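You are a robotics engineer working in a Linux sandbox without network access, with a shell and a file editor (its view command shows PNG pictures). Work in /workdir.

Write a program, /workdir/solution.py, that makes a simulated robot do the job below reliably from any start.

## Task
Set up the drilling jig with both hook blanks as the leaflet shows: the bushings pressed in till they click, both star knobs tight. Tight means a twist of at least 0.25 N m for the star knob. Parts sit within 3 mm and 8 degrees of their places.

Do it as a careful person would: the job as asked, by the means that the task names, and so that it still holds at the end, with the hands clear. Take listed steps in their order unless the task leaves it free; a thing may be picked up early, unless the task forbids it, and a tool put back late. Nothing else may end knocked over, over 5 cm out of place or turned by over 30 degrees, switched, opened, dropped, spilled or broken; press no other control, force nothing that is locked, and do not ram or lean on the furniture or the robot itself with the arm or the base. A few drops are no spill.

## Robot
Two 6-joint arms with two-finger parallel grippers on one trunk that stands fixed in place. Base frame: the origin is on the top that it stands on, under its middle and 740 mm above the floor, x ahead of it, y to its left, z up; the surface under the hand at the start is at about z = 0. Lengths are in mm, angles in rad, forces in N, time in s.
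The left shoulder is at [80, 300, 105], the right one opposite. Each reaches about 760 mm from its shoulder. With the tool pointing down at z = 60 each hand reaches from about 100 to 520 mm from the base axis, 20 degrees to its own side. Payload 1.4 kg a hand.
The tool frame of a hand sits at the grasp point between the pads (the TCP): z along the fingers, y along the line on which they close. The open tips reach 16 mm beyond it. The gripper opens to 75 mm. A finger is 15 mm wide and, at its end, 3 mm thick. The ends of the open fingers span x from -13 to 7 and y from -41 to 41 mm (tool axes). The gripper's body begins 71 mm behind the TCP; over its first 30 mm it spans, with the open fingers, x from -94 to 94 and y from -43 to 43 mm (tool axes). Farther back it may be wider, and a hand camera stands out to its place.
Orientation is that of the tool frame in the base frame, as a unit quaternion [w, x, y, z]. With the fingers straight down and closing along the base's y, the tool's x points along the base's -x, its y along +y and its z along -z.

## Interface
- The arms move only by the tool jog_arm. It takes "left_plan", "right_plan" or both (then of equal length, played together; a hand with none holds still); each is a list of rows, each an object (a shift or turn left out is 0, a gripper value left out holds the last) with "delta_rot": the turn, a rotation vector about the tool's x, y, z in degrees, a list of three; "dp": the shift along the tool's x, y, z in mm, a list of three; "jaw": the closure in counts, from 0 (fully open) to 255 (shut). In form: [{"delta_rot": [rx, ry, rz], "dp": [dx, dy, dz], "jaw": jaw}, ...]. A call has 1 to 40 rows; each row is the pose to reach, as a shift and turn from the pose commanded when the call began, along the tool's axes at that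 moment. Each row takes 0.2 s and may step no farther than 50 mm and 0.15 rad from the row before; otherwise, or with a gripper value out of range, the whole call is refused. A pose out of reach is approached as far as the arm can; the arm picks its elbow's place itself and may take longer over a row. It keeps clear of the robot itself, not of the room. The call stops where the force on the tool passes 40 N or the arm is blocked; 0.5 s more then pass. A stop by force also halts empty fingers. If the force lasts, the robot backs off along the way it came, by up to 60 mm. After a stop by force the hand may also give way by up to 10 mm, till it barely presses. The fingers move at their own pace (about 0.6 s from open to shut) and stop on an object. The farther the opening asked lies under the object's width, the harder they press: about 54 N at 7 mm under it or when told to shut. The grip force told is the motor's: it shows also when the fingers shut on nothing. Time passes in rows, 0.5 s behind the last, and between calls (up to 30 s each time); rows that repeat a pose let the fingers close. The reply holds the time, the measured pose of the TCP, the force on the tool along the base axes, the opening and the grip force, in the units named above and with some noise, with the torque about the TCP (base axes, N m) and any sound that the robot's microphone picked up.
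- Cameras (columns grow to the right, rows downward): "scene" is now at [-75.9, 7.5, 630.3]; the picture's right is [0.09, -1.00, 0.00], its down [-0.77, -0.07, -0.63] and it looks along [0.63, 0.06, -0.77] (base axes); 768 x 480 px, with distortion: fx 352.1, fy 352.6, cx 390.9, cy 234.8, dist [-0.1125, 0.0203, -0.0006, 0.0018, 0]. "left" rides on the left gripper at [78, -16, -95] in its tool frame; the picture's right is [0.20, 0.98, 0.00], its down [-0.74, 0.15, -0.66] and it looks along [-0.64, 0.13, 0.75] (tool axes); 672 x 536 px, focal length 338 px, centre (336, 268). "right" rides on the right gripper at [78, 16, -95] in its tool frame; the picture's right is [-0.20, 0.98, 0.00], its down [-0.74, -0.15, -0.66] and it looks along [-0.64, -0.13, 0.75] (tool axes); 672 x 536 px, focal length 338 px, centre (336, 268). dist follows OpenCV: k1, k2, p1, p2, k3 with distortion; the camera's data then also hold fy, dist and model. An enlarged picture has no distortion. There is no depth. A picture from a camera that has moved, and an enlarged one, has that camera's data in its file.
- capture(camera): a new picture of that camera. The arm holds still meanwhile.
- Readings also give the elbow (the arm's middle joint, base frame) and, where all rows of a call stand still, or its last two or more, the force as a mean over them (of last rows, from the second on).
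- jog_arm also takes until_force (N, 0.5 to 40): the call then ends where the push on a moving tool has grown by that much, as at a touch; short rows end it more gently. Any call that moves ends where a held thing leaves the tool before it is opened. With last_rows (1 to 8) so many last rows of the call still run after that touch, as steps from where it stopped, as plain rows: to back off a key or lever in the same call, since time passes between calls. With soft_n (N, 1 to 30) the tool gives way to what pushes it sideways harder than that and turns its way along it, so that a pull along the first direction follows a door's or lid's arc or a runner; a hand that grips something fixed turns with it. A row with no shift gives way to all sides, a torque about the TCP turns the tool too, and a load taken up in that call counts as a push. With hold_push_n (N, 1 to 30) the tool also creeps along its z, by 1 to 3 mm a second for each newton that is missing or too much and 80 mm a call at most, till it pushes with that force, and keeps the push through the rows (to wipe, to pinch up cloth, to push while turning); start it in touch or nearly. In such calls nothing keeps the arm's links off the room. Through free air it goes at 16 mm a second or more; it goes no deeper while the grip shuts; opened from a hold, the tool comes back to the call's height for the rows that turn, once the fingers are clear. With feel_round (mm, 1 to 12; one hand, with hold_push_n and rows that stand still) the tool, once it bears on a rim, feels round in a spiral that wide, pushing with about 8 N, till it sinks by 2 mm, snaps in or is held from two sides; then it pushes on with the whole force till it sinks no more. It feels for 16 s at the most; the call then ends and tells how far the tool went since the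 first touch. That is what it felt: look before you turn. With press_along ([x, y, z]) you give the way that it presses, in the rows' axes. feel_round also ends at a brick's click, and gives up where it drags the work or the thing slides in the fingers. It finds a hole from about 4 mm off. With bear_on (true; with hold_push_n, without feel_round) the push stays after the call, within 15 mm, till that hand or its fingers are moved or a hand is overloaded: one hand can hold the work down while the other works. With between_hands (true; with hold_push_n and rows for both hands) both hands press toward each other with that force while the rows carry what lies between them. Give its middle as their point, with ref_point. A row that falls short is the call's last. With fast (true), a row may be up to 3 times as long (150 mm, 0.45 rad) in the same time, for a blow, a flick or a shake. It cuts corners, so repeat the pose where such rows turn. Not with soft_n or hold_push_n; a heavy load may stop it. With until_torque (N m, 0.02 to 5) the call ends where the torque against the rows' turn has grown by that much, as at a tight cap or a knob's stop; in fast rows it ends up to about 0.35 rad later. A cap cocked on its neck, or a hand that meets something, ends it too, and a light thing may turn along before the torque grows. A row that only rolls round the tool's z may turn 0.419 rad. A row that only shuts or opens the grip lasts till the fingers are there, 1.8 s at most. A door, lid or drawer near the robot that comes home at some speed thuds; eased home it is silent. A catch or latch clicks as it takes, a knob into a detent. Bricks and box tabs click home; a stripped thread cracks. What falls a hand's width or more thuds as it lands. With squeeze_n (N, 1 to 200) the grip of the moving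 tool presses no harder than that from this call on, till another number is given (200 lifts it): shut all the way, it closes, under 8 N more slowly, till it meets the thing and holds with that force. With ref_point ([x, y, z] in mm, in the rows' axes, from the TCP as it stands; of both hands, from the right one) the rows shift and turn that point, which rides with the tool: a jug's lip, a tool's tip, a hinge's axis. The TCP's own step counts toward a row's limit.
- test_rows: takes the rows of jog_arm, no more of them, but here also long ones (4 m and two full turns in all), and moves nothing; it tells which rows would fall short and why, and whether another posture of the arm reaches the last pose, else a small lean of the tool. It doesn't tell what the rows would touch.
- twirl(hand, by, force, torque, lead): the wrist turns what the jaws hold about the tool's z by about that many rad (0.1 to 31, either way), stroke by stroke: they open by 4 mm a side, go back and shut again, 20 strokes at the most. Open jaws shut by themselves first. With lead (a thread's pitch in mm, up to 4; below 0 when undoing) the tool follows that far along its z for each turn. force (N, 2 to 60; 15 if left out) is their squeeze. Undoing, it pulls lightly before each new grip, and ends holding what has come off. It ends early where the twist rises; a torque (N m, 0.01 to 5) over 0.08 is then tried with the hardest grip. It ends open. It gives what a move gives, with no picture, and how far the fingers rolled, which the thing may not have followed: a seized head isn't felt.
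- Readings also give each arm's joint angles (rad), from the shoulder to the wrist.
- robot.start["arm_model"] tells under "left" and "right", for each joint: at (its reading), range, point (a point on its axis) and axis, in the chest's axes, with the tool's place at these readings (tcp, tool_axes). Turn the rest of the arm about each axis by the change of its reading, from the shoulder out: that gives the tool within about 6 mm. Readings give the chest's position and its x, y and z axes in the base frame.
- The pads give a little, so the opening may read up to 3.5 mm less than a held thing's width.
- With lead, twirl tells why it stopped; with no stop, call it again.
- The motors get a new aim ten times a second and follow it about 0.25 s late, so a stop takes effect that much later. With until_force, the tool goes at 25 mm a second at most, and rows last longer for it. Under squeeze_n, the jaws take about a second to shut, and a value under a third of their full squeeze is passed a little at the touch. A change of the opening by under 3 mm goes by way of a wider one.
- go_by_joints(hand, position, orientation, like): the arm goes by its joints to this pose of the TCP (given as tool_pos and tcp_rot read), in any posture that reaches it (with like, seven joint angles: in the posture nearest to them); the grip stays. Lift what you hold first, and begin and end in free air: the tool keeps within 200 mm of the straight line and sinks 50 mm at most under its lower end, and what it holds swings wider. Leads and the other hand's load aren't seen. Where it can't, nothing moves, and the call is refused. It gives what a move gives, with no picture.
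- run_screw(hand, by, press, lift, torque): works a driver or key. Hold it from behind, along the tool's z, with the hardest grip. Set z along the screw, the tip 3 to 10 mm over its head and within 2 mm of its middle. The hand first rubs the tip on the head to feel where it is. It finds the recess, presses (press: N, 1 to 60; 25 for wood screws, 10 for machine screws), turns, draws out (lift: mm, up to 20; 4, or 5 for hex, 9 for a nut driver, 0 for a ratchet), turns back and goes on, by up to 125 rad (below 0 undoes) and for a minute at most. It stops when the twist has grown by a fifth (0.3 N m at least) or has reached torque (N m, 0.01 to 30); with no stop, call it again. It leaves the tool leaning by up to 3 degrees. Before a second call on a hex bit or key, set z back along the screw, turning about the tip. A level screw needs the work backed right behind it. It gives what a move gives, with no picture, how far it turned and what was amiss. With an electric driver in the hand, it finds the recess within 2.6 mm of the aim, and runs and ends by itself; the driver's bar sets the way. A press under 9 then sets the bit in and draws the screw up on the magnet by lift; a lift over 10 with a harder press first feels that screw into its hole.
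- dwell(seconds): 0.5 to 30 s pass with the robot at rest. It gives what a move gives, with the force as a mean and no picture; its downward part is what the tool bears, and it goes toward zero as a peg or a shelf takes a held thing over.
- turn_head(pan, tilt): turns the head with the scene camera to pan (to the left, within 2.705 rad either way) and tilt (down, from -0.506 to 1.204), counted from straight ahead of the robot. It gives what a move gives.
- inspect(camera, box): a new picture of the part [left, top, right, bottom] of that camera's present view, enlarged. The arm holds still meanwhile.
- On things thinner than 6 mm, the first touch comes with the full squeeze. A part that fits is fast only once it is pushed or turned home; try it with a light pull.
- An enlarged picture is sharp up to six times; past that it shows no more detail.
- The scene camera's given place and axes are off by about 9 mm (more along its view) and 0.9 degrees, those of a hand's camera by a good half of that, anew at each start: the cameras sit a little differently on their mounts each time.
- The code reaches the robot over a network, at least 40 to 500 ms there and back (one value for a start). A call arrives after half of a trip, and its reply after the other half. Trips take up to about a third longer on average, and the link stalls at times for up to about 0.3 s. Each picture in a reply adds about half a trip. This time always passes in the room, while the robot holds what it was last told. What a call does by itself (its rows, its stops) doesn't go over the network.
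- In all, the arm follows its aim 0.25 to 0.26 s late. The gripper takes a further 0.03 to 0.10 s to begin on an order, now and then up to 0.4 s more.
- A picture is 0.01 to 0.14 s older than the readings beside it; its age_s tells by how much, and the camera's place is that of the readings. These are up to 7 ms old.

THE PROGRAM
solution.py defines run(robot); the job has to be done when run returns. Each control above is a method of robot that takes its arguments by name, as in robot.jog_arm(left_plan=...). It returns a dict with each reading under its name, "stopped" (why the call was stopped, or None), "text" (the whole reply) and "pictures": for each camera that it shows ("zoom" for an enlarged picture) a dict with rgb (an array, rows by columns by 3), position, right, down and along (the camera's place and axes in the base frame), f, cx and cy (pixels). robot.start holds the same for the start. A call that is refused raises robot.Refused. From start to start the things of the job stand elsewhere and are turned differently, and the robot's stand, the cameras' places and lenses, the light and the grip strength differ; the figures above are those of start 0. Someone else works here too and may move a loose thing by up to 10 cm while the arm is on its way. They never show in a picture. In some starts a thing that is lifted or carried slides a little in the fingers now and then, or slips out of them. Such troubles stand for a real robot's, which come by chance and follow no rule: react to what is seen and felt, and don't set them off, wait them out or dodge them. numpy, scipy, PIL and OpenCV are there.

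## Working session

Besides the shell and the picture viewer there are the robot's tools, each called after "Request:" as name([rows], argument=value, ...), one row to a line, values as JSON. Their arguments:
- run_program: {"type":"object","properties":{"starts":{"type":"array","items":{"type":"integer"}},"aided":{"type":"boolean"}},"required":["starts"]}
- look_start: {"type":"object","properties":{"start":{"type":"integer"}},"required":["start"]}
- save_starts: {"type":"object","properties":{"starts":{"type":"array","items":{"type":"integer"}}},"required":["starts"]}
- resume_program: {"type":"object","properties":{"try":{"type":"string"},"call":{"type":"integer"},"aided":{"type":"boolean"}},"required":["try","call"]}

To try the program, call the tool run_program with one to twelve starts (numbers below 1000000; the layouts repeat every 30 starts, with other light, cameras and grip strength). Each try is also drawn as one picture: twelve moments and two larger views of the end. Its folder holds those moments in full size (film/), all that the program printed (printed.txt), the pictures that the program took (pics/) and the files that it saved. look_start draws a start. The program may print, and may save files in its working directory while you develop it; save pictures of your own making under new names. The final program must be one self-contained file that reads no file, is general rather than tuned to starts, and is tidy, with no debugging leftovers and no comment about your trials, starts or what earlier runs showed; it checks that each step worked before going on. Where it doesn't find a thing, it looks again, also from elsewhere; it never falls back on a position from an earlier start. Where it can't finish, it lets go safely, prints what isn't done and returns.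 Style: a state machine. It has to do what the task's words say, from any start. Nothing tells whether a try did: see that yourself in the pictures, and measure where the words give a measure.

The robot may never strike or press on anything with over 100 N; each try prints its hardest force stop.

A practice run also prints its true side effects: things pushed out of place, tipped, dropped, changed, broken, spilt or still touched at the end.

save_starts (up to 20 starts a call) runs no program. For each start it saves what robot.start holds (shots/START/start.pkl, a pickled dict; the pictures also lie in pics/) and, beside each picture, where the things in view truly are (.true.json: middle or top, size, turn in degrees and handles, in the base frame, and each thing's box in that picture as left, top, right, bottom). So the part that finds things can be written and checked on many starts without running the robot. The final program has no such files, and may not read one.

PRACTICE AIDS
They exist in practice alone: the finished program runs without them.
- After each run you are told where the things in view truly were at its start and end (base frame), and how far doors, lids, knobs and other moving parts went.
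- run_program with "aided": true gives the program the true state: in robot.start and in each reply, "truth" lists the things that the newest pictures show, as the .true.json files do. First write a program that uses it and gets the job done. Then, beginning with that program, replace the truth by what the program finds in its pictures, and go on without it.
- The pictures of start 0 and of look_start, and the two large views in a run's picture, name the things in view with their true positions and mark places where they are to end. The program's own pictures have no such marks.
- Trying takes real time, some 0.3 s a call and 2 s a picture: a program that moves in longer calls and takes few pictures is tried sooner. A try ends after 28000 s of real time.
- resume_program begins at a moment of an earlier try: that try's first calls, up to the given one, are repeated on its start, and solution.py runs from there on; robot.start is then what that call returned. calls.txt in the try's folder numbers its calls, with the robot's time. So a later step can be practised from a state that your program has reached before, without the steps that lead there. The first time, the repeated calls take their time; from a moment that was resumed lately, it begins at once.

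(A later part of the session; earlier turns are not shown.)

```bash
cd /workdir; cat tools/state.py; cat /tmp/t14b.py; cat dev/probe14.py; cat src/c_models.py | sed -n 130,265p
```

```text
# exec it; job=at('016_start0',33) -> the Job as it stood at that state (no robot)
import glob,sys,json,os
exec(''.join(open(f).read() for f in sorted(glob.glob('/workdir/src/*.py'))+['/workdir/dev/log.py']))
class NoRobot:
    Refused=RuntimeError
    start={}
    def test_rows(s,**kw): return {'text':'every row is in reach','stopped':None}
def at(run,k):
    L=pickle.load(open(glob.glob(f'/workdir/runs/{run}*')[0]+'/log.pkl','rb'))
    n,name,frozen,readings=L['states'][k]
    fresh=Job(NoRobot()); link=fresh.link; link.readings=dict(readings); job=thaw(frozen,{},link)
    for a,b in [(job,fresh),(job.sight,fresh.sight),(job.world,fresh.world),*zip(job.arms,fresh.arms),*zip(job.world.seats,fresh.world.seats)]:
        for k,v in b.__dict__.items(): a.__dict__.setdefault(k,v)
    NOW['job']=job
    return job
exec(open('/workdir/tools/state.py').read().split("if __name__")[0])
job=at('029_start74',13); part=job.part; arm=job.arms[1]; kind=KNOB
part.pose[:3,3]=(-137.5,-264.8,21.4)
P=Planner(job.world,job.arms,part,job.seat); arm.barred=[]
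rows=[]
for skew in P.SKEWS:
  tools=(part.pose@kind.twins)[:,None]@(P.tools@turn(Z,skew))
  for g,grip in enumerate(kind.grips):
    if not np.isfinite(grip.cost): continue
    T=tools[:,g]; q=arm.solve(T); sl=arm.slack(q); br=arm.body_room(q)
    for k in np.flatnonzero((sl>.05)&(-T[:,2,2]>0.5)):
        tool=T[k]; op=grip.pinch.opening(skew)
        room=min(P.terrain.room(apply(tool,p),*m) for p,m in zip(hand_points(-1,op),TIGHT))
        rows.append((br[k],sl[k],room,-tool[2,2],tool[2,1],skew/DEG,grip.pinch.width,*(q[k]/DEG)))
rows=np.array(rows); qs=np.unique(rows[(rows[:,2]>-.5)&(rows[:,0]>-15)].round(2),axis=0); qs=qs[np.argsort(-qs[:,0])]; say(len(qs),Counter(qs[:,6]))
qs=np.vstack([qs[:50],qs[50:][::max(len(qs[50:])//110,1)]]); say(len(qs))
open('/workdir/dev/probe14.py','w').write('QS=np.array('+repr(qs.tolist())+''')
def run(robot):
    job=Job(robot); NOW['job']=job; link=job.link; left,right=job.arms
    for a in job.arms: a.follow([PARKED])
    right.follow([joints_for(-1,turn(Z,-.8)@shift(280,0,30)@turn(Y,math.pi))])
    out=[]
    for r in QS:
        tool=links(-1,r[7:]*DEG)[-1]
        ask=lambda T: link.call('test_rows',right_plan=as_rows([inv(right.reading)@T]))['text']
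        t=[ask(tool)]
        if 'no clear' not in t[0]: t+=[ask(shift(z=30)@tool),ask(tool@shift(z=-40)),ask(shift(-3,3)@tool),ask(shift(-6,6)@tool)]
        out.append((r,t))
    pickle.dump(out,open('probe.pkl','wb'))
''')
QS=np.array([[31.43, 0.14, 1.91, 0.65, 0.48, -30.0, 14.5, -71.74, 22.51, 126.68, 77.85, 77.23, -29.52], [30.91, 0.15, 2.14, 0.65, 0.32, -15.0, 14.5, -74.22, 23.52, 126.68, 77.19, 78.96, -16.2], [30.68, 0.15, 5.36, 0.67, 0.47, -30.0, 14.5, -71.74, 20.87, 127.33, 77.29, 77.31, -29.14], [30.22, 0.16, 5.53, 0.67, 0.31, -15.0, 14.5, -74.25, 21.88, 127.34, 76.65, 79.01, -15.89], [29.88, 0.16, 8.83, 0.69, 0.47, -30.0, 14.5, -71.73, 19.22, 127.99, 76.74, 77.38, -28.76], [29.82, 0.15, 1.96, 0.63, 0.13, 0.0, 14.5, -76.8, 25.53, 126.32, 77.35, 80.8, -3.18], [29.48, 0.17, 8.92, 0.69, 0.31, -15.0, 14.5, -74.27, 20.23, 127.99, 76.11, 79.07, -15.59], [29.21, 0.16, 5.44, 0.65, 0.13, 0.0, 14.5, -76.86, 23.9, 126.97, 76.81, 80.83, -2.95], [29.03, 0.17, 12.3, 0.71, 0.46, -30.0, 14.5, -71.71, 17.56, 128.65, 76.2, 77.46, -28.38], [28.68, 0.18, 12.32, 0.71, 0.3, -15.0, 14.5, -74.29, 18.56, 128.65, 75.59, 79.13, -15.28], [28.54, 0.17, 8.92, 0.67, 0.13, 0.0, 14.5, -76.92, 22.26, 127.63, 76.28, 80.86, -2.73], [28.13, 0.18, 14.96, 0.73, 0.45, -30.0, 14.5, -71.68, 15.88, 129.31, 75.66, 77.55, -28.0], [27.83, 0.19, 15.72, 0.73, 0.3, -15.0, 14.5, -74.3, 16.89, 129.31, 75.07, 79.19, -14.98], [27.82, 0.18, 12.29, 0.69, 0.13, 0.0, 14.5, -76.98, 20.61, 128.28, 75.76, 80.89, -2.5], [27.67, 0.14, 0.08, 0.61, -0.08, 15.0, 14.5, -79.36, 26.9, 126.23, 77.78, 82.75, 9.97], [27.18, 0.19, 15.47, 0.75, 0.44, -30.0, 14.5, -71.64, 14.2, 129.97, 75.14, 77.64, -27.6], [27.1, 0.15, 3.67, 0.63, -0.07, 15.0, 14.5, -79.45, 25.27, 126.88, 77.25, 82.75, 10.13], [27.04, 0.18, 15.53, 0.71, 0.13, 0.0, 14.5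, -77.03, 18.94, 128.94, 75.25, 80.92, -2.27], [26.92, 0.2, 19.12, 0.75, 0.29, -15.0, 14.5, -74.3, 15.2, 129.97, 74.56, 79.26, -14.66], [26.47, 0.16, 7.04, 0.65, -0.07, 15.0, 14.5, -79.54, 23.64, 127.53, 76.72, 82.75, 10.29], [26.2, 0.19, 16.61, 0.73, 0.13, 0.0, 14.5, -77.07, 17.26, 129.6, 74.75, 80.95, -2.04], [26.17, 0.2, 15.98, 0.76, 0.43, -30.0, 14.5, -71.59, 12.5, 130.63, 74.63, 77.74, -27.21], [25.97, 0.21, 20.55, 0.76, 0.29, -15.0, 14.5, -74.3, 13.51, 130.63, 74.07, 79.33, -14.35], [25.78, 0.17, 10.4, 0.67, -0.07, 15.0, 14.5, -79.62, 21.99, 128.19, 76.21, 82.75, 10.44], [25.31, 0.2, 17.06, 0.75, 0.13, 0.0, 14.5, -77.11, 15.58, 130.26, 74.26, 80.99, -1.8], [25.12, 0.2, 16.49, 0.78, 0.42, -30.0, 14.5, -71.53, 10.8, 131.29, 74.13, 77.84, -26.8], [25.04, 0.18, 11.67, 0.69, -0.06, 15.0, 14.5, -79.71, 20.34, 128.84, 75.7, 82.75, 10.6], [24.96, 0.21, 20.92, 0.78, 0.28, -15.0, 14.5, -74.29, 11.8, 131.3, 73.58, 79.4, -14.03], [24.37, 0.21, 17.5, 0.76, 0.13, 0.0, 14.5, -77.15, 13.88, 130.93, 73.77, 81.03, -1.57], [24.24, 0.19, 12.69, 0.71, -0.06, 15.0, 14.5, -79.79, 18.67, 129.5, 75.2, 82.76, 10.75], [24.02, 0.21, 17.0, 0.8, 0.41, -30.0, 14.5, -71.47, 9.08, 131.95, 73.64, 77.95, -26.39], [23.89, 0.22, 21.29, 0.8, 0.28, -15.0, 14.5, -74.27, 10.08, 131.96, 73.11, 79.48, -13.7], [23.38, 0.19, 13.69, 0.73, -0.05, 15.0, 14.5, -79.87, 16.99, 130.16, 74.72, 82.76, 10.91], [23.37, 0.22, 17.8, 0.78, 0.13, 0.0, 14.5, -77.18, 12.17, 131.59, 73.3, 81.07, -1.33], [22.88, 0.22, 17.51, 0.81, 0.4, -30.0, 14.5, -71.39, 7.35, 132.61, 73.17, 78.06, -25.98], [22.83, 0.16, 1.32, 0.65, -0.26, 30.0, 14.5, -82.11, 22.74, 128.33, 76.95, 84.62, 23.61], [22.78, 0.23, 21.65, 0.81, 0.27, -15.0, 14.5, -74.24, 8.34, 132.62, 72.65, 79.56, -13.37], [22.47, 0.2, 14.24, 0.75, -0.05, 15.0, 14.5, -79.94, 15.3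, 130.82, 74.24, 82.77, 11.07], [22.32, 0.23, 18.05, 0.8, 0.13, 0.0, 14.5, -77.21, 10.44, 132.25, 72.85, 81.11, -1.09], [22.28, 0.22, 0.76, 0.71, 0.46, -30.0, 25.0, -69.62, 17.54, 131.4, 73.07, 76.02, -26.82], [22.08, 0.16, 4.77, 0.67, -0.25, 30.0, 14.5, -82.22, 21.09, 128.98, 76.45, 84.59, 23.69], [21.69, 0.23, 18.02, 0.83, 0.39, -30.0, 14.5, -71.3, 5.61, 133.27, 72.7, 78.18, -25.56], [21.64, 0.23, 3.62, 0.73, 0.45, -30.0, 25.0, -69.57, 15.9, 132.05, 72.51, 76.14, -26.38], [21.62, 0.24, 21.84, 0.83, 0.27, -15.0, 14.5, -74.21, 6.6, 133.28, 72.2, 79.64, -13.04], [21.5, 0.21, 14.79, 0.76, -0.04, 15.0, 14.5, -80.02, 13.59, 131.49, 73.77, 82.77, 11.22], [21.42, 0.23, 1.59, 0.71, 0.3, -15.0, 25.0, -72.3, 18.55, 131.46, 72.47, 77.75, -13.82], [21.27, 0.17, 6.98, 0.69, -0.24, 30.0, 14.5, -82.34, 19.43, 129.64, 75.95, 84.57, 23.78], [21.22, 0.23, 18.3, 0.81, 0.13, 0.0, 14.5, -77.23, 8.7, 132.91, 72.4, 81.16, -0.85], [20.95, 0.24, 3.94, 0.75, 0.44, -30.0, 25.0, -69.51, 14.25, 132.69, 71.96, 76.26, -25.93], [20.82, 0.24, 4.76, 0.73, 0.3, -15.0, 25.0, -72.29, 16.91, 132.11, 71.92, 77.84, -13.46], [20.49, 0.22, 15.25, 0.78, -0.04, 15.0, 14.5, -80.09, 11.88, 132.15, 73.32, 82.78, 11.38], [20.41, 0.18, 8.12, 0.71, -0.24, 30.0, 14.5, -82.45, 17.75, 130.3, 75.47, 84.55, 23.86], [20.41, 0.25, 21.98, 0.84, 0.26, -15.0, 14.5, -74.16, 4.84, 133.94, 71.76, 79.73, -12.7], [20.28, 0.22, -0.26, 0.67, 0.13, 0.0, 25.0, -75.06, 22.18, 130.53, 73.22, 79.49, -1.45], [20.22, 0.25, 4.27, 0.76, 0.43, -30.0, 25.0, -69.44, 12.59, 133.34, 71.42, 76.39, -25.48], [20.18, 0.25, 7.95, 0.75, 0.29, -15.0, 25.0, -72.28, 15.25, 132.75, 71.39, 77.93, -13.09], [20.06, 0.24, 18.55, 0.83, 0.13, 0.0, 14.5, -77.24, 6.96, 133.57, 71.97, 81.21, -0.6], [19.8, 0.23, 2.73, 0.69, 0.13, 0.0, 25.0, -75.1, 20.55, 131.17, 72.67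, 79.54, -1.17], [19.5, 0.19, 9.19, 0.73, -0.23, 30.0, 14.5, -82.56, 16.07, 130.96, 75.0, 84.53, 23.95], [19.5, 0.26, 9.18, 0.76, 0.29, -15.0, 25.0, -72.25, 13.59, 133.4, 70.87, 78.02, -12.72], [19.45, 0.26, 4.61, 0.78, 0.42, -30.0, 25.0, -69.36, 10.91, 133.99, 70.89, 76.52, -25.02], [19.41, 0.23, 15.62, 0.8, -0.03, 15.0, 14.5, -80.16, 10.15, 132.81, 72.88, 82.79, 11.54], [19.27, 0.24, 5.72, 0.71, 0.13, 0.0, 25.0, -75.13, 18.92, 131.82, 72.14, 79.6, -0.89], [18.86, 0.25, 18.79, 0.84, 0.13, 0.0, 14.5, -77.25, 5.19, 134.23, 71.55, 81.26, -0.35], [18.77, 0.27, 9.35, 0.78, 0.28, -15.0, 25.0, -72.22, 11.91, 134.05, 70.35, 78.13, -12.35], [18.69, 0.25, 7.88, 0.73, 0.13, 0.0, 25.0, -75.16, 17.27, 132.46, 71.61, 79.65, -0.61], [18.64, 0.27, 4.95, 0.8, 0.41, -30.0, 25.0, -69.27, 9.23, 134.64, 70.37, 76.66, -24.56], [18.63, 0.26, 0.96, 0.75, 0.44, -30.0, 25.0, -69.24, 14.28, 133.55, 71.01, 76.09, -25.72], [18.53, 0.2, 9.87, 0.75, -0.22, 30.0, 14.5, -82.67, 14.37, 131.62, 74.53, 84.5, 24.03], [18.36, 0.26, 1.85, 0.73, 0.3, -15.0, 25.0, -72.06, 16.95, 132.97, 70.98, 77.68, -13.28], [18.29, 0.23, 15.98, 0.81, -0.03, 15.0, 14.5, -80.22, 8.41, 133.47, 72.45, 82.8, 11.7], [18.06, 0.26, 8.09, 0.75, 0.13, 0.0, 25.0, -75.18, 15.61, 133.11, 71.09, 79.71, -0.32], [17.99, 0.28, 9.53, 0.8, 0.28, -15.0, 25.0, -72.17, 10.22, 134.7, 69.85, 78.23, -11.97], [17.98, 0.27, 1.22, 0.76, 0.43, -30.0, 25.0, -69.17, 12.63, 134.2, 70.46, 76.22, -25.26], [17.79, 0.27, 4.97, 0.75, 0.29, -15.0, 25.0, -72.04, 15.3, 133.61, 70.44, 77.77, -12.91], [17.6, 0.26, 19.03, 0.85, 0.13, 0.0, 14.5, -77.26, 3.42, 134.89, 71.15, 81.31, -0.1], [17.51, 0.21, 10.55, 0.76, -0.21, 30.0, 14.5, -82.78, 12.66, 132.28, 74.08, 84.48, 24.11], [17.39, 0.27, 8.3, 0.76, 0.13, 0.0, 25.0, -75.19, 13.95, 133.76, 70.59, 79.78, -0.04], [17.29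, 0.28, 1.49, 0.78, 0.42, -30.0, 25.0, -69.09, 10.96, 134.84, 69.92, 76.36, -24.8], [17.18, 0.28, 6.53, 0.76, 0.29, -15.0, 25.0, -72.01, 13.65, 134.26, 69.91, 77.87, -12.54], [17.17, 0.29, 9.71, 0.81, 0.27, -15.0, 25.0, -72.12, 8.52, 135.35, 69.36, 78.35, -11.59], [17.11, 0.24, 16.34, 0.83, -0.02, 15.0, 14.5, -80.29, 6.66, 134.13, 72.03, 82.81, 11.86], [17.11, 0.25, -0.04, 0.69, 0.13, 0.0, 25.0, -74.9, 20.58, 132.05, 71.74, 79.4, -1.03], [17.03, 0.22, 0.91, 0.67, -0.07, 15.0, 25.0, -77.86, 21.89, 131.16, 73.15, 81.44, 11.65], [16.67, 0.27, 8.37, 0.78, 0.13, 0.0, 25.0, -75.2, 12.26, 134.4, 70.09, 79.84, 0.25], [16.65, 0.26, 2.87, 0.71, 0.13, 0.0, 25.0, -74.93, 18.96, 132.69, 71.2, 79.46, -0.74], [16.56, 0.29, 1.77, 0.8, 0.41, -30.0, 25.0, -69.0, 9.29, 135.49, 69.4, 76.5, -24.33], [16.53, 0.23, 2.45, 0.69, -0.06, 15.0, 25.0, -77.92, 20.26, 131.81, 72.62, 81.47, 11.85], [16.53, 0.29, 6.63, 0.78, 0.28, -15.0, 25.0, -71.98, 11.98, 134.9, 69.39, 77.98, -12.16], [16.43, 0.21, 11.09, 0.78, -0.2, 30.0, 14.5, -82.89, 10.94, 132.94, 73.65, 84.45, 24.19], [16.3, 0.26, 19.26, 0.87, 0.13, 0.0, 14.5, -77.25, 1.63, 135.55, 70.76, 81.37, 0.16], [16.15, 0.26, 4.97, 0.73, 0.13, 0.0, 25.0, -74.96, 17.32, 133.33, 70.67, 79.52, -0.46], [15.98, 0.24, 3.25, 0.71, -0.06, 15.0, 25.0, -77.98, 18.62, 132.45, 72.1, 81.49, 12.05], [15.9, 0.28, 8.41, 0.8, 0.13, 0.0, 25.0, -75.2, 10.57, 135.05, 69.61, 79.91, 0.55], [15.88, 0.25, 16.7, 0.84, -0.01, 15.0, 14.5, -80.35, 4.89, 134.79, 71.63, 82.82, 12.02], [15.83, 0.3, 6.75, 0.8, 0.28, -15.0, 25.0, -71.93, 10.3, 135.55, 68.88, 78.09, -11.77], [15.6, 0.27, 5.11, 0.75, 0.13, 0.0, 25.0, -74.97, 15.67, 133.97, 70.14, 79.58, -0.17], [15.38, 0.25, 4.03, 0.73, -0.05, 15.0, 25.0, -78.04, 16.97, 133.09, 71.59, 81.51, 12.26], [15.31, 0.22, 11.6, 0.8, -0.19, 30.0, 14.5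, -83.0, 9.21, 133.61, 73.22, 84.43, 24.27], [15.1, 0.3, 6.87, 0.81, 0.27, -15.0, 25.0, -71.88, 8.61, 136.19, 68.39, 78.21, -11.39], [15.09, 0.29, 8.45, 0.81, 0.13, 0.0, 25.0, -75.19, 8.86, 135.7, 69.14, 79.99, 0.84], [15.0, 0.28, 5.25, 0.76, 0.13, 0.0, 25.0, -74.99, 14.01, 134.61, 69.63, 79.65, 0.13], [14.73, 0.26, 4.37, 0.75, -0.05, 15.0, 25.0, -78.09, 15.3, 133.74, 71.09, 81.54, 12.47], [14.61, 0.25, 17.05, 0.85, -0.01, 15.0, 14.5, -80.41, 3.11, 135.45, 71.25, 82.84, 12.18], [14.36, 0.29, 5.25, 0.78, 0.13, 0.0, 25.0, -74.99, 12.34, 135.26, 69.13, 79.71, 0.42], [14.23, 0.3, 8.49, 0.83, 0.13, 0.0, 25.0, -75.18, 7.14, 136.35, 68.68, 80.06, 1.14], [14.13, 0.23, 12.11, 0.81, -0.18, 30.0, 14.5, -83.11, 7.46, 134.27, 72.81, 84.41, 24.35], [14.04, 0.27, 4.71, 0.76, -0.04, 15.0, 25.0, -78.14, 13.63, 134.39, 70.61, 81.57, 12.67], [13.78, 0.25, -0.32, 0.69, -0.06, 15.0, 25.0, -77.75, 20.29, 132.69, 71.69, 81.35, 11.97], [13.68, 0.3, 5.23, 0.8, 0.13, 0.0, 25.0, -74.99, 10.65, 135.9, 68.64, 79.79, 0.72], [13.33, 0.31, 8.54, 0.84, 0.13, 0.0, 25.0, -75.16, 5.41, 137.0, 68.24, 80.14, 1.45], [13.3, 0.26, 0.41, 0.71, -0.06, 15.0, 25.0, -77.81, 18.66, 133.32, 71.16, 81.37, 12.18], [13.3, 0.27, 4.97, 0.78, -0.04, 15.0, 25.0, -78.19, 11.94, 135.04, 70.13, 81.6, 12.88], [13.28, 0.26, 17.4, 0.87, -0.0, 15.0, 14.5, -80.46, 1.31, 136.11, 70.88, 82.85, 12.34], [12.95, 0.31, 5.21, 0.81, 0.13, 0.0, 25.0, -74.98, 8.95, 136.55, 68.17, 79.87, 1.02], [12.9, 0.23, 12.62, 0.83, -0.17, 30.0, 14.5, -83.22, 5.7, 134.93, 72.41, 84.38, 24.42], [12.78, 0.27, 1.11, 0.73, -0.05, 15.0, 25.0, -77.87, 17.02, 133.97, 70.65, 81.4, 12.39], [12.51, 0.28, 5.15, 0.8, -0.03, 15.0, 25.0, -78.23, 10.24, 135.69, 69.67, 81.63, 13.09], [12.38, 0.31, 8.59, 0.85, 0.13, 0.0, 25.0, -75.13, 3.66, 137.65, 67.8, 80.23, 1.76], [12.31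, 0.26, -0.38, 0.76, 0.13, 15.0, 40.0, -24.08, 13.97, 134.72, 70.69, 98.27, -22.74], [12.21, 0.27, 1.38, 0.75, -0.05, 15.0, 25.0, -77.92, 15.36, 134.61, 70.15, 81.42, 12.6], [12.17, 0.32, 5.19, 0.83, 0.13, 0.0, 25.0, -74.97, 7.24, 137.2, 67.7, 79.95, 1.32], [11.91, 0.27, 17.74, 0.88, 0.0, 15.0, 14.5, -80.51, -0.5, 136.76, 70.52, 82.87, 12.51], [11.67, 0.29, 5.33, 0.81, -0.03, 15.0, 25.0, -78.27, 8.53, 136.34, 69.21, 81.66, 13.31], [11.62, 0.24, 13.13, 0.84, -0.15, 30.0, 14.5, -83.33, 3.93, 135.58, 72.03, 84.36, 24.5], [11.59, 0.28, 1.66, 0.76, -0.04, 15.0, 25.0, -77.97, 13.7, 135.25, 69.65, 81.46, 12.81], [11.36, 0.32, 5.18, 0.84, 0.13, 0.0, 25.0, -74.95, 5.52, 137.84, 67.25, 80.03, 1.63], [10.93, 0.29, 1.85, 0.78, -0.04, 15.0, 25.0, -78.02, 12.02, 135.9, 69.17, 81.49, 13.02], [10.79, 0.3, 5.51, 0.83, -0.02, 15.0, 25.0, -78.3, 6.8, 136.99, 68.78, 81.7, 13.52], [10.62, 0.29, 1.42, 0.83, 0.16, 15.0, 40.0, -27.74, 7.07, 136.74, 69.27, 95.96, -26.33], [10.5, 0.33, 5.18, 0.85, 0.13, 0.0, 25.0, -74.92, 3.78, 138.49, 66.81, 80.12, 1.95], [10.49, 0.27, 18.06, 0.89, 0.01, 15.0, 14.5, -80.56, -2.32, 137.41, 70.18, 82.89, 12.67], [10.3, 0.25, 13.63, 0.85, -0.14, 30.0, 14.5, -83.44, 2.14, 136.24, 71.66, 84.33, 24.57], [10.22, 0.3, 1.97, 0.8, -0.03, 15.0, 25.0, -78.06, 10.32, 136.54, 68.7, 81.52, 13.24], [9.87, 0.31, 5.71, 0.84, -0.01, 15.0, 25.0, -78.33, 5.06, 137.64, 68.35, 81.74, 13.74], [9.6, 0.26, -0.4, 0.76, -0.21, 30.0, 25.0, -80.98, 12.64, 135.26, 70.95, 83.31, 25.5], [9.47, 0.31, 2.09, 0.81, -0.03, 15.0, 25.0, -78.09, 8.62, 137.19, 68.24, 81.56, 13.45], [9.04, 0.28, 18.38, 0.9, 0.02, 15.0, 14.5, -80.61, -4.16, 138.06, 69.86, 82.91, 12.84], [8.92, 0.25, 14.14, 0.87, -0.13, 30.0, 14.5, -83.55, 0.34, 136.9, 71.31, 84.31, 24.65], [8.9, 0.31, 5.9, 0.85, -0.01, 15.0, 25.0, -78.36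, 3.3, 138.28, 67.94, 81.78, 13.96], [8.8, 0.27, -0.04, 0.78, -0.2, 30.0, 25.0, -81.06, 10.95, 135.91, 70.49, 83.31, 25.63], [8.67, 0.31, 2.21, 0.83, -0.02, 15.0, 25.0, -78.12, 6.9, 137.84, 67.8, 81.6, 13.67], [8.15, 0.31, 2.22, 0.88, 0.19, 15.0, 40.0, -32.03, 0.41, 138.67, 68.13, 93.27, -30.39], [7.96, 0.28, 0.31, 0.8, -0.19, 30.0, 25.0, -81.14, 9.24, 136.56, 70.04, 83.3, 25.76], [7.88, 0.32, 6.1, 0.87, -0.0, 15.0, 25.0, -78.38, 1.53, 138.93, 67.55, 81.82, 14.18], [7.83, 0.32, 2.35, 0.84, -0.01, 15.0, 25.0, -78.15, 5.17, 138.48, 67.37, 81.64, 13.89], [7.58, 0.28, 18.7, 0.91, 0.02, 15.0, 14.5, -80.65, -6.01, 138.7, 69.56, 82.93, 13.01], [7.5, 0.26, 14.65, 0.88, -0.12, 30.0, 14.5, -83.67, -1.47, 137.55, 70.98, 84.28, 24.72], [7.07, 0.28, 0.66, 0.81, -0.18, 30.0, 25.0, -81.22, 7.52, 137.21, 69.61, 83.3, 25.89], [6.95, 0.33, 2.49, 0.85, -0.01, 15.0, 25.0, -78.17, 3.42, 139.13, 66.95, 81.68, 14.12], [6.83, 0.33, 6.3, 0.88, 0.0, 15.0, 25.0, -78.39, -0.25, 139.58, 67.17, 81.87, 14.4], [6.71, 0.32, -0.43, 0.88, 0.19, 15.0, 40.0, -32.06, 0.5, 139.31, 67.39, 93.29, -30.42], [6.13, 0.29, 1.03, 0.83, -0.17, 30.0, 25.0, -81.3, 5.78, 137.86, 69.19, 83.3, 26.02], [6.09, 0.29, 19.01, 0.92, 0.03, 15.0, 14.5, -80.69, -7.88, 139.34, 69.28, 82.95, 13.19], [6.04, 0.26, 15.15, 0.89, -0.11, 30.0, 14.5, -83.78, -3.3, 138.2, 70.66, 84.25, 24.79], [6.03, 0.34, 2.64, 0.87, -0.0, 15.0, 25.0, -78.19, 1.66, 139.77, 66.55, 81.73, 14.34], [5.73, 0.33, 6.49, 0.89, 0.01, 15.0, 25.0, -78.4, -2.05, 140.22, 66.8, 81.92, 14.63], [5.16, 0.3, 1.4, 0.84, -0.15, 30.0, 25.0, -81.38, 4.03, 138.51, 68.79, 83.3, 26.16], [5.06, 0.34, 2.79, 0.88, 0.0, 15.0, 25.0, -78.2, -0.12, 140.41, 66.17, 81.78, 14.57], [4.99, 0.32, 2.95, 0.92, 0.22, 15.0, 40.0, -37.09, -5.89, 140.49, 67.3, 90.13, -35.04], [4.59, 0.34, 6.69, 0.9,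 0.02, 15.0, 25.0, -78.4, -3.86, 140.86, 66.46, 81.97, 14.87], [4.58, 0.29, 19.31, 0.93, 0.03, 15.0, 14.5, -80.72, -9.76, 139.98, 69.01, 82.98, 13.36], [4.56, 0.27, 15.65, 0.9, -0.1, 30.0, 14.5, -83.89, -5.15, 138.84, 70.36, 84.23, 24.86], [4.14, 0.3, 1.78, 0.85, -0.14, 30.0, 25.0, -81.45, 2.27, 139.16, 68.4, 83.3, 26.29], [4.06, 0.35, 2.93, 0.89, 0.01, 15.0, 25.0, -78.21, -1.91, 141.06, 65.8, 81.83, 14.81], [3.79, 0.34, 0.18, 0.92, 0.22, 15.0, 40.0, -37.07, -5.78, 141.13, 66.56, 90.12, -35.02], [3.41, 0.34, 6.89, 0.91, 0.02, 15.0, 25.0, -78.4, -5.69, 141.5, 66.13, 82.03, 15.1], [3.07, 0.31, 2.16, 0.87, -0.13, 30.0, 25.0, -81.52, 0.49, 139.8, 68.03, 83.3, 26.43], [3.06, 0.28, 16.15, 0.91, -0.09, 30.0, 14.5, -84.01, -7.01, 139.48, 70.08, 84.2, 24.93], [3.05, 0.3, 19.61, 0.94, 0.04, 15.0, 14.5, -80.75, -11.66, 140.61, 68.77, 83.0, 13.54], [3.01, 0.36, 3.09, 0.9, 0.02, 15.0, 25.0, -78.2, -3.71, 141.69, 65.45, 81.89, 15.05], [2.19, 0.35, 7.1, 0.92, 0.03, 15.0, 25.0, -78.38, -7.54, 142.13, 65.82, 82.09, 15.35], [1.97, 0.32, 2.56, 0.88, -0.12, 30.0, 25.0, -81.59, -1.3, 140.45, 67.67, 83.3, 26.56], [1.93, 0.36, 3.25, 0.91, 0.02, 15.0, 25.0, -78.2, -5.54, 142.33, 65.11, 81.95, 15.29], [1.53, 0.28, 16.64, 0.92, -0.07, 30.0, 14.5, -84.12, -8.88, 140.12, 69.82, 84.17, 24.99], [1.5, 0.3, 19.9, 0.95, 0.05, 15.0, 14.5, -80.78, -13.57, 141.23, 68.55, 83.03, 13.73], [1.3, 0.33, 3.6, 0.95, 0.25, 15.0, 40.0, -43.05, -11.62, 142.17, 66.86, 86.48, -40.42], [0.94, 0.35, 7.31, 0.93, 0.03, 15.0, 25.0, -78.37, -9.4, 142.76, 65.53, 82.15, 15.59], [0.83, 0.32, 2.96, 0.89, -0.11, 30.0, 25.0, -81.66, -3.11, 141.09, 67.33, 83.3, 26.7], [0.8, 0.37, 3.41, 0.92, 0.03, 15.0, 25.0, -78.18, -7.37, 142.96, 64.8, 82.01, 15.54], [0.32, 0.34, 0.75, 0.95, 0.25, 15.0, 40.0, -42.96, -11.5, 142.8, 66.1, 86.45, -40.34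], [-0.02, 0.28, 17.13, 0.93, -0.06, 30.0, 14.5, -84.24, -10.77, 140.75, 69.59, 84.14, 25.06], [-0.07, 0.31, 20.19, 0.95, 0.05, 15.0, 14.5, -80.79, -15.5, 141.85, 68.35, 83.07, 13.91], [-0.35, 0.36, 7.52, 0.94, 0.04, 15.0, 25.0, -78.34, -11.27, 143.39, 65.26, 82.22, 15.85], [-0.36, 0.37, 3.58, 0.93, 0.03, 15.0, 25.0, -78.16, -9.23, 143.59, 64.5, 82.08, 15.79], [-0.36, 0.33, 3.37, 0.9, -0.1, 30.0, 25.0, -81.73, -4.94, 141.73, 67.01, 83.3, 26.83], [-1.55, 0.38, 3.76, 0.94, 0.04, 15.0, 25.0, -78.13, -11.1, 144.22, 64.23, 82.16, 16.05], [-1.58, 0.33, 3.78, 0.91, -0.09, 30.0, 25.0, -81.79, -6.78, 142.36, 66.71, 83.31, 26.97], [-1.59, 0.29, 17.62, 0.94, -0.05, 30.0, 14.5, -84.36, -12.67, 141.38, 69.37, 84.12, 25.12], [-1.66, 0.31, 20.47, 0.96, 0.06, 15.0, 14.5, -80.81, -17.45, 142.46, 68.17, 83.1, 14.1], [-1.68, 0.36, 7.73, 0.95, 0.05, 15.0, 25.0, -78.31, -13.17, 144.01, 65.01, 82.3, 16.11], [-1.99, 0.35, -0.24, 0.9, -0.1, 30.0, 25.0, -81.56, -4.8, 142.57, 66.01, 83.23, 26.99], [-2.68, 0.33, 4.15, 0.96, 0.28, 15.0, 40.0, -50.03, -16.5, 143.66, 66.86, 82.28, -46.7], [-2.78, 0.38, 3.94, 0.95, 0.05, 15.0, 25.0, -78.1, -12.99, 144.84, 63.97, 82.23, 16.31], [-2.84, 0.34, 4.2, 0.92, -0.07, 30.0, 25.0, -81.85, -8.63, 142.99, 66.43, 83.31, 27.11], [-3.05, 0.37, 7.95, 0.95, 0.05, 15.0, 25.0, -78.26, -15.08, 144.62, 64.79, 82.38, 16.37], [-3.11, 0.35, 0.13, 0.91, -0.09, 30.0, 25.0, -81.62, -6.63, 143.2, 65.7, 83.24, 27.13], [-3.17, 0.29, 18.1, 0.95, -0.04, 30.0, 14.5, -84.48, -14.6, 142.0, 69.17, 84.09, 25.18], [-3.27, 0.31, 20.74, 0.97, 0.07, 15.0, 14.5, -80.81, -19.41, 143.07, 68.01, 83.14, 14.3], [-3.54, 0.34, 1.28, 0.96, 0.28, 15.0, 40.0, -49.85, -16.39, 144.29, 66.09, 82.23, -46.53], [-4.05, 0.39, 4.13, 0.95, 0.05, 15.0, 25.0, -78.05, -14.89, 145.45, 63.74, 82.32, 16.58], [-4.14, 0.31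, 0.0, 0.95, 0.29, 0.0, 40.0, -40.16, -13.94, 143.04, 68.02, 85.68, -52.67], [-4.14, 0.34, 4.63, 0.93, -0.06, 30.0, 25.0, -81.91, -10.51, 143.62, 66.17, 83.32, 27.25], [-4.28, 0.36, 0.51, 0.92, -0.07, 30.0, 25.0, -81.68, -8.48, 143.83, 65.42, 83.24, 27.28], [-4.44, 0.37, 8.18, 0.96, 0.06, 15.0, 25.0, -78.21, -17.01, 145.23, 64.58, 82.46, 16.65], [-4.75, 0.32, 0.33, 0.86, 0.12, -15.0, 40.0, -12.23, -1.58, 142.44, 67.25, 100.64, -32.68], [-4.78, 0.29, 18.58, 0.95, -0.02, 30.0, 14.5, -84.6, -16.53, 142.62, 69.0, 84.05, 25.24], [-5.35, 0.39, 4.33, 0.96, 0.06, 15.0, 25.0, -77.99, -16.81, 146.06, 63.53, 82.41, 16.86], [-5.47, 0.35, 5.06, 0.94, -0.05, 30.0, 25.0, -81.97, -12.4, 144.24, 65.93, 83.33, 27.4], [-5.48, 0.36, 0.9, 0.93, -0.06, 30.0, 25.0, -81.73, -10.35, 144.46, 65.15, 83.25, 27.42], [-5.85, 0.37, 8.4, 0.97, 0.07, 15.0, 25.0, -78.15, -18.95, 145.84, 64.4, 82.55, 16.93], [-6.41, 0.3, 19.05, 0.96, -0.01, 30.0, 14.5, -84.72, -18.49, 143.22, 68.85, 84.02, 25.3], [-6.68, 0.39, 4.53, 0.97, 0.07, 15.0, 25.0, -77.93, -18.75, 146.66, 63.35, 82.5, 17.15], [-6.72, 0.37, 1.3, 0.94, -0.05, 30.0, 25.0, -81.78, -12.23, 145.08, 64.9, 83.27, 27.57], [-6.82, 0.32, 5.7, 0.95, 0.32, 15.0, 40.0, -58.08, -20.21, 144.95, 67.37, 77.59, -54.05], [-6.84, 0.35, 5.5, 0.95, -0.04, 30.0, 25.0, -82.02, -14.3, 144.86, 65.71, 83.34, 27.54], [-7.27, 0.38, 8.63, 0.97, 0.07, 15.0, 25.0, -78.07, -20.92, 146.44, 64.25, 82.65, 17.22], [-7.58, 0.34, 1.74, 0.95, 0.32, 15.0, 40.0, -57.81, -20.13, 145.58, 66.59, 77.52, -53.77], [-7.99, 0.37, 1.71, 0.95, -0.04, 30.0, 25.0, -81.83, -14.13, 145.7, 64.68, 83.28, 27.72], [-8.04, 0.4, 4.74, 0.97, 0.07, 15.0, 25.0, -77.85, -20.71, 147.26, 63.18, 82.61, 17.44], [-8.06, 0.3, 19.52, 0.97, 0.0, 30.0, 14.5, -84.84, -20.46, 143.82, 68.73, 83.99, 25.36], [-8.24, 0.35, 5.94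, 0.95, -0.02, 30.0, 25.0, -82.07, -16.23, 145.47, 65.52, 83.35, 27.69], [-8.33, 0.31, 1.1, 0.96, 0.29, 0.0, 40.0, -47.28, -19.2, 144.54, 68.2, 81.69, -59.01], [-8.71, 0.38, 8.86, 0.98, 0.08, 15.0, 25.0, -77.99, -22.9, 147.03, 64.11, 82.75, 17.52], [-9.29, 0.37, 2.12, 0.95, -0.02, 30.0, 25.0, -81.88, -16.05, 146.31, 64.48, 83.29, 27.87], [-9.42, 0.4, 4.95, 0.98, 0.08, 15.0, 25.0, -77.76, -22.69, 147.85, 63.05, 82.72, 17.75], [-9.45, 0.34, 1.53, 0.92, 0.09, -15.0, 40.0, -14.21, -10.73, 145.01, 66.3, 99.31, -35.61], [-9.67, 0.36, 6.38, 0.96, -0.01, 30.0, 25.0, -82.12, -18.17, 146.08, 65.35, 83.36, 27.84], [-9.73, 0.3, 19.95, 0.97, 0.01, 30.0, 14.5, -84.97, -22.45, 144.42, 68.63, 83.96, 25.41], [-10.17, 0.38, 9.09, 0.98, 0.09, 15.0, 25.0, -77.89, -24.9, 147.61, 64.01, 82.87, 17.83], [-10.62, 0.38, 2.54, 0.96, -0.01, 30.0, 25.0, -81.92, -17.99, 146.91, 64.3, 83.31, 28.03], [-10.82, 0.4, 5.16, 0.98, 0.09, 15.0, 25.0, -77.65, -24.69, 148.43, 62.94, 82.83, 18.07], [-11.09, 0.3, 4.02, 0.92, 0.35, 15.0, 40.0, -67.13, -22.36, 146.01, 68.48, 72.59, -62.56], [-11.12, 0.36, 6.83, 0.97, 0.0, 30.0, 25.0, -82.16, -20.13, 146.68, 65.2, 83.37, 27.99], [-11.41, 0.3, 20.37, 0.98, 0.03, 30.0, 14.5, -85.1, -24.45, 145.0, 68.55, 83.92, 25.46], [-11.64, 0.38, 9.33, 0.99, 0.09, 15.0, 25.0, -77.77, -26.92, 148.18, 63.93, 82.99, 18.16], [-11.76, 0.32, 1.26, 0.92, 0.35, 15.0, 40.0, -66.73, -22.32, 146.64, 67.67, 72.5, -62.15], [-11.99, 0.38, 2.96, 0.97, 0.0, 30.0, 25.0, -81.96, -19.95, 147.51, 64.15, 83.33, 28.19], [-12.23, 0.4, 5.39, 0.99, 0.09, 15.0, 25.0, -77.53, -26.71, 149.01, 62.85, 82.96, 18.4], [-12.58, 0.36, 7.25, 0.97, 0.01, 30.0, 25.0, -82.2, -22.11, 147.27, 65.08, 83.39, 28.14], [-12.71, 0.3, 2.17, 0.95, 0.29, 0.0, 40.0, -55.66, -23.29, 145.84, 68.92, 77.15, -66.6], [-13.12, 0.3, 20.79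, 0.98, 0.04, 30.0, 14.5, -85.23, -26.48, 145.58, 68.51, 83.88, 25.51], [-13.12, 0.38, 9.56, 0.99, 0.1, 15.0, 25.0, -77.64, -28.96, 148.75, 63.88, 83.12, 18.5], [-13.38, 0.38, 3.36, 0.97, 0.01, 30.0, 25.0, -81.99, -21.93, 148.11, 64.03, 83.35, 28.35], [-13.66, 0.4, 5.61, 0.99, 0.1, 15.0, 25.0, -77.4, -28.74, 149.57, 62.79, 83.1, 18.74], [-14.63, 0.38, 9.8, 0.99, 0.11, 15.0, 25.0, -77.48, -31.02, 149.3, 63.85, 83.26, 18.85]])
< truncated lines 47-78 >
        fingers = apply(tool, finger_points(pinch.width + 4, (TIP, 10, 4, -2, -8, -14, -20, -30, -40)))
        blocked = any(np.any(np.all(fingers @ hull[:, :3].T + hull[:, 3] < 1, 1)) for hull in hulls)
        return Grip(tool, pinch, math.inf if blocked else 0.6 * rank + pinch.cost)

    def lowest(self, T):
        return apply(T, self.shape.vertices)[:, 2].min()

    def highest(self, T):
        return apply(T, self.shape.vertices)[:, 2].max()

    def clearance(self, T):
        """How far the fingers have to rise from a grip to be clear of the part."""
        return self.highest(T) - T[2, 3] + 12

    def nearest_twin(self, goal, T):
        """Of the poses that look just like the goal, the one that T reaches with the least turn."""
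        if self.round:
            return pose(goal[:3, 3], rot_matrix(turn_onto(T[:3, 2], goal[:3, 2])) @ T[:3, :3])
        twins = goal @ self.twins
        return twins[np.argmin(gap(twins, T)[1])]


ROLLS = turn(X, np.array([0, 22, -22, 45, -45]) * DEG)


def long_pinches(middle, width, thickness, depths):
    """Across the middle; or beside it, which leaves the middle to the other hand."""
    across = [Pinch((x, 0, 0), Y, width, depths[::2], abs(x) / 15) for x in (45, -45, 85, -85)]
    flat = [Pinch((x, width / 2 - 5, 0), Z, thickness, (6, 0), 3) for x in (45, -45)]
    return [Pinch((middle, 0, 0), Y, width, depths), *across, *flat]


def nest_plate():
    outside = walls(rectangle(-112, 112, -26, 26), -4, 4)
    holes = [walls(circle(4.6, s * STUD_Y, -8), -4, 4) for s in BOTH]
    pocket = np.array([(-35.7, -20.7), (35.7, -20.7), (35.7, 20.7), (5, 20.7), (5, 4.7), (-35.7, 4.7)])
    pockets = [walls(pocket + (s * 43, 0), -4, 4) for s in BOTH]
    return Kind('nest plate', [('red', outside, holes + pockets)], [outside], 1,
                long_pinches(-2, 52, 8, (2.5, 1.2, 0, -1)), [np.eye(4)], spins=ROLLS)


def guide_bar():
    outside = walls(rectangle(-112, 112, -14, 14), -5, 5)
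    holes = [walls(circle(r, s * x), -5, 5) for s in BOTH for r, x in ((4.3, STUD_Y), (6, 43))]
    return Kind('guide bar', [('steel', outside, holes), block('blue', -26, 26, -8, 8, 4.8, 5.1)], [outside], 2,
                long_pinches(0, 28, 10, (3.3, 2, 0.5)), [np.eye(4)], spins=ROLLS)


def hook_blank():
    heel, tip = arc(28, -13, 7, -90, 0, 6), arc(27.2, 12.2, 7.8, 0, 170, 11)
    outline = np.vstack([[(-35, -20)], heel, tip, arc(11.3, 12.7, 8.9, -12, -80, 5), [(10.5, 3.8), (-35, 3.8)]])
    shank, hook = np.vstack([[(-35, -20)], heel, [(35, 3.8), (-35, 3.8)]]), np.vstack([[(16, 3.8), (35, 3.8)], tip])
    pinches = [Pinch((-6, -8, 4.5), Y, 24, (3.8, 2.3, 0.8)), Pinch((-25, -8, 4.5), Y, 24, (4, 1), 3), Pinch((25, 0, 4.5), Y, 40, (4, 1), 3),
               Pinch((0, -8, 0), Z, 19, (5,), 3), Pinch((0, -4.5, 0), X, 70, (5, 3), 7)]
    return Kind('hook blank', [('blank', walls(outline, -9.4, 9.4), [])],
                [walls(shank, -9.4, 9.4), walls(hook, -9.4, 9.4)], 1, pinches, [np.eye(4), turn(X, 90 * DEG)], 1.0)


def drill_bushing():
    outside = turned([(4.8, -9), (6, -7.8), (6, 0), (8.2, 0), (9, 0.8), (9, 8.2), (8.2, 9)])
    bore = turned([(3.2, -9), (2.5, -8.3), (2.5, 8.3), (3.2, 9)])
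    pinches = [Pinch((0, 0, 4.8), Y, 18, (2.6, 1.3)), Pinch((0, 0, -4.5), Y, 12, (2.6, 1.3), 3), Pinch((0, 0, 0), Z, 18, (2,), 5)]
    return Kind('drill bushing', [('brass', outside, [bore])], [outside[:3], outside[3:]], 24,
                pinches, [np.eye(4), turn(Y, 90 * DEG)], 0.6)


def star_knob():
    def section(z, radius, lobes=0.0):
        a = np.arange(40) * 9 * DEG
        return ring(circle(1, count=40) * (radius + lobes * np.cos(5 * a))[:, None], z - 12.5)

    outside = [section(0, 10.3), section(10.5, 10.3), section(10.5, 16.5, 1.7), section(12.9, 19, 1.7),
               section(21.8, 19, 1.7), section(25, 16.5, 1.7)]
    bore = turned([(4.2, -12.5), (4.2, 11.6), (5.1, 12.5)])
    pinches = [Pinch((0, 0, 5), Y, 40, (6.5, 3.5)), Pinch((0, 0, 0), Z, 25, (6, 2), 5), Pinch((0, 0, 5.2), Z, 14.5, (-11.8,), 8)]
    return Kind('star knob', [('black', outside, [bore])], [outside[:2], outside[2:]], 20,
                pinches, [np.eye(4), turn(Y, 90 * DEG)], 1.0, turn(Z, np.array([0, 24, 48]) * DEG))


KINDS = PLATE, BLANK, BAR, BUSHING, KNOB = nest_plate(), hook_blank(), guide_bar(), drill_bushing(), star_knob()


@dataclass(eq=False)
class Thing:
    name: str
    shape: Shape
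    pose: np.ndarray
    kind: Kind = None


@dataclass(eq=False)
class Seat:
    """A place in the jig, given in the frame of the base or of the part that carries it."""
    name: str
    kind: Kind
    host: str
    place: np.ndarray
    entry: float        # how far over its place the part first meets the jig
    let_go: float = 0.0  # how far over its place the fingers have to leave it
    leeway: tuple = (3, 3)  # how far beside and over its place it may then seem to lie
    part: Thing = None
    done: bool = False
    fast: bool = False  # whether a bushing has clicked, or a knob is tight


def leaflet_steps():
    """The seats in the leaflet's order, the left one of a pair first."""
    sides = (('left', 1), ('right', -1))
    return [
        Seat('nest plate', PLATE, 'base', shift(STUD_X + 8, 0, 33) @ turn(Z, -90 * DEG), 41, 4),
        *(Seat(f'{name} blank', BLANK, 'nest plate', shift(-43 * s, 0, 5.5), 8, 0.5) for name, s in sides),
        Seat('guide bar', BAR, 'base', shift(STUD_X, 0, 53) @ turn(Z, -90 * DEG), 22),
        *(Seat(f'{name} bushing', BUSHING, 'guide bar', shift(-43 * s, 0, 5), 9, 0, (3, 7)) for name, s in sides),
        *(Seat(f'{name} knob', KNOB, 'base', shift(STUD_X, STUD_Y * s, 70.5), 12, THREAD_LENGTH, (8, 13)) for name, s in sides)]
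```

```bash
cd /workdir; cat tools/tr.sh; sh tools/tr.sh 032_start44 2>&1 | cut -c1-220 | head -80
```

```text
#!/bin/bash
# usage: tr.sh RUN first_state last_state [all]
f=$(ls -d /workdir/runs/$1*|head -1)/trace.txt
if [ -z "$2" ]; then grep -v '^    #\|^      ' $f | cut -c1-150; exit; fi
awk -v a=$2 -v b=$3 '/^== \[/{split($2,p,/[][]/); n=p[2]+0} n>=a&&n<=b' $f | { if [ -z "$4" ]; then grep -v ' board sup 0\.[6-9]\| base sup 0\.[6-9]'; else cat; fi; } | sed -E "s/ +/ /g; s/\[ /[/g; s/ jog_a//; s/ [0-9.]+s$//; s/'//g; s/hold_push_n: /hp/; s/_(left|right|zoom).png//; s/; the commanded pose.*//" | cut -c1-230
== [0] call 0 t0 ORIENT  
== [1] call 16 t40 SURVEY  
== [2] call 19 t40 CHOOSE  
== [3] call 19 t40 APPROACH left knob right lean 0 skew 0 pinch (0, 0, 5) 1 SEAT
   misfit [381.5 -46.9]
== [4] call 22 t63 GRASP left knob right lean -0 skew 0 pinch (0, 0, 5) 1 SEAT
== [5] call 28 t74 CARRY left knob 
== [6] call 30 t79 INSERT left knob 
   misfit [1.  8.9]
   misfit [1.7 8.1]
   misfit [1.  8.8]
== [7] call 41 t96 CHECK left knob 
   misfit [0.7 8.7]
   misfit [0.7 8.7]
== [8] call 43 t96 CHOOSE left knob 
== [9] call 43 t96 CHOOSE left knob 
== [10] call 43 t96 SEARCH right knob 
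== [11] call 47 t105 CHOOSE right knob 
== [12] call 47 t105 APPROACH right knob right lean -26 skew 0 pinch (0, 0, 5) 1 GROUND
   misfit [252.5 -12.3]
== [13] call 79 t118 EXAMINE right knob 
examine: no hand can get over the star knob
== [14] call 79 t118 RECOVER right knob 
== [15] call 81 t133 SURVEY right knob 
== [16] call 85 t138 CHOOSE right knob 
== [17] call 85 t138 EXAMINE right knob 
examine: no hand can get over the star knob
== [18] call 85 t138 RECOVER right knob 
== [19] call 85 t138 SURVEY right knob 
== [20] call 88 t138 CHOOSE right knob 
== [21] call 88 t138 EXAMINE right knob 
examine: no hand can get over the star knob
== [22] call 88 t138 RECOVER right knob 
== [23] call 88 t138 SURVEY right knob 
== [24] call 91 t138 CHOOSE right knob 
== [25] call 91 t138 EXAMINE right knob 
examine: no hand can get over the star knob
== [26] call 91 t138 RECOVER right knob 
== [27] call 91 t138 SURVEY right knob 
== [28] call 94 t138 CHOOSE right knob 
== [29] call 94 t138 EXAMINE right knob 
examine: no hand can get over the star knob
== [30] call 94 t138 RECOVER right knob 
== [31] call 94 t138 SURVEY right knob 
== [32] call 97 t138 CHOOSE right knob 
== [33] call 97 t138 EXAMINE right knob 
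examine: no hand can get over the star knob
== [34] call 97 t138 RECOVER right knob 
== [35] call 97 t138 SURVEY right knob 
== [36] call 100 t138 CHOOSE right knob 
== [37] call 100 t138 EXAMINE right knob 
examine: no hand can get over the star knob
== [38] call 100 t138 RECOVER right knob 
== [39] call 100 t138 SURVEY right knob 
== [40] call 103 t138 CHOOSE right knob 
== [41] call 103 t138 EXAMINE right knob 
examine: no hand can get over the star knob
== [42] call 103 t138 RECOVER right knob 
== [43] call 103 t138 SURVEY right knob 
== [44] call 106 t138 CHOOSE right knob 
== [45] call 106 t138 EXAMINE right knob 
examine: no hand can get over the star knob
== [46] call 106 t138 RECOVER right knob 
== [47] call 106 t138 SURVEY right knob 
== [48] call 109 t138 CHOOSE right knob 
== [49] call 109 t138 EXAMINE right knob 
examine: no hand can get over the star knob
== [50] call 109 t138 RECOVER right knob 
== [51] call 109 t138 SURVEY right knob 
== [52] call 112 t138 CHOOSE right knob 
== [53] call 112 t138 EXAMINE right knob 
examine: no hand can get over the star knob
== [54] call 112 t138 RECOVER right knob 
== [55] call 112 t138 SURVEY right knob 
== [56] call 115 t138 CHOOSE right knob 
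== [57] call 115 t138 EXAMINE right knob 
examine: no hand can get over the star knob
== [58] call 115 t138 RECOVER right knob 
== [59] call 115 t138 SURVEY right knob 
== [60] call 118 t138 CHOOSE right knob 
```

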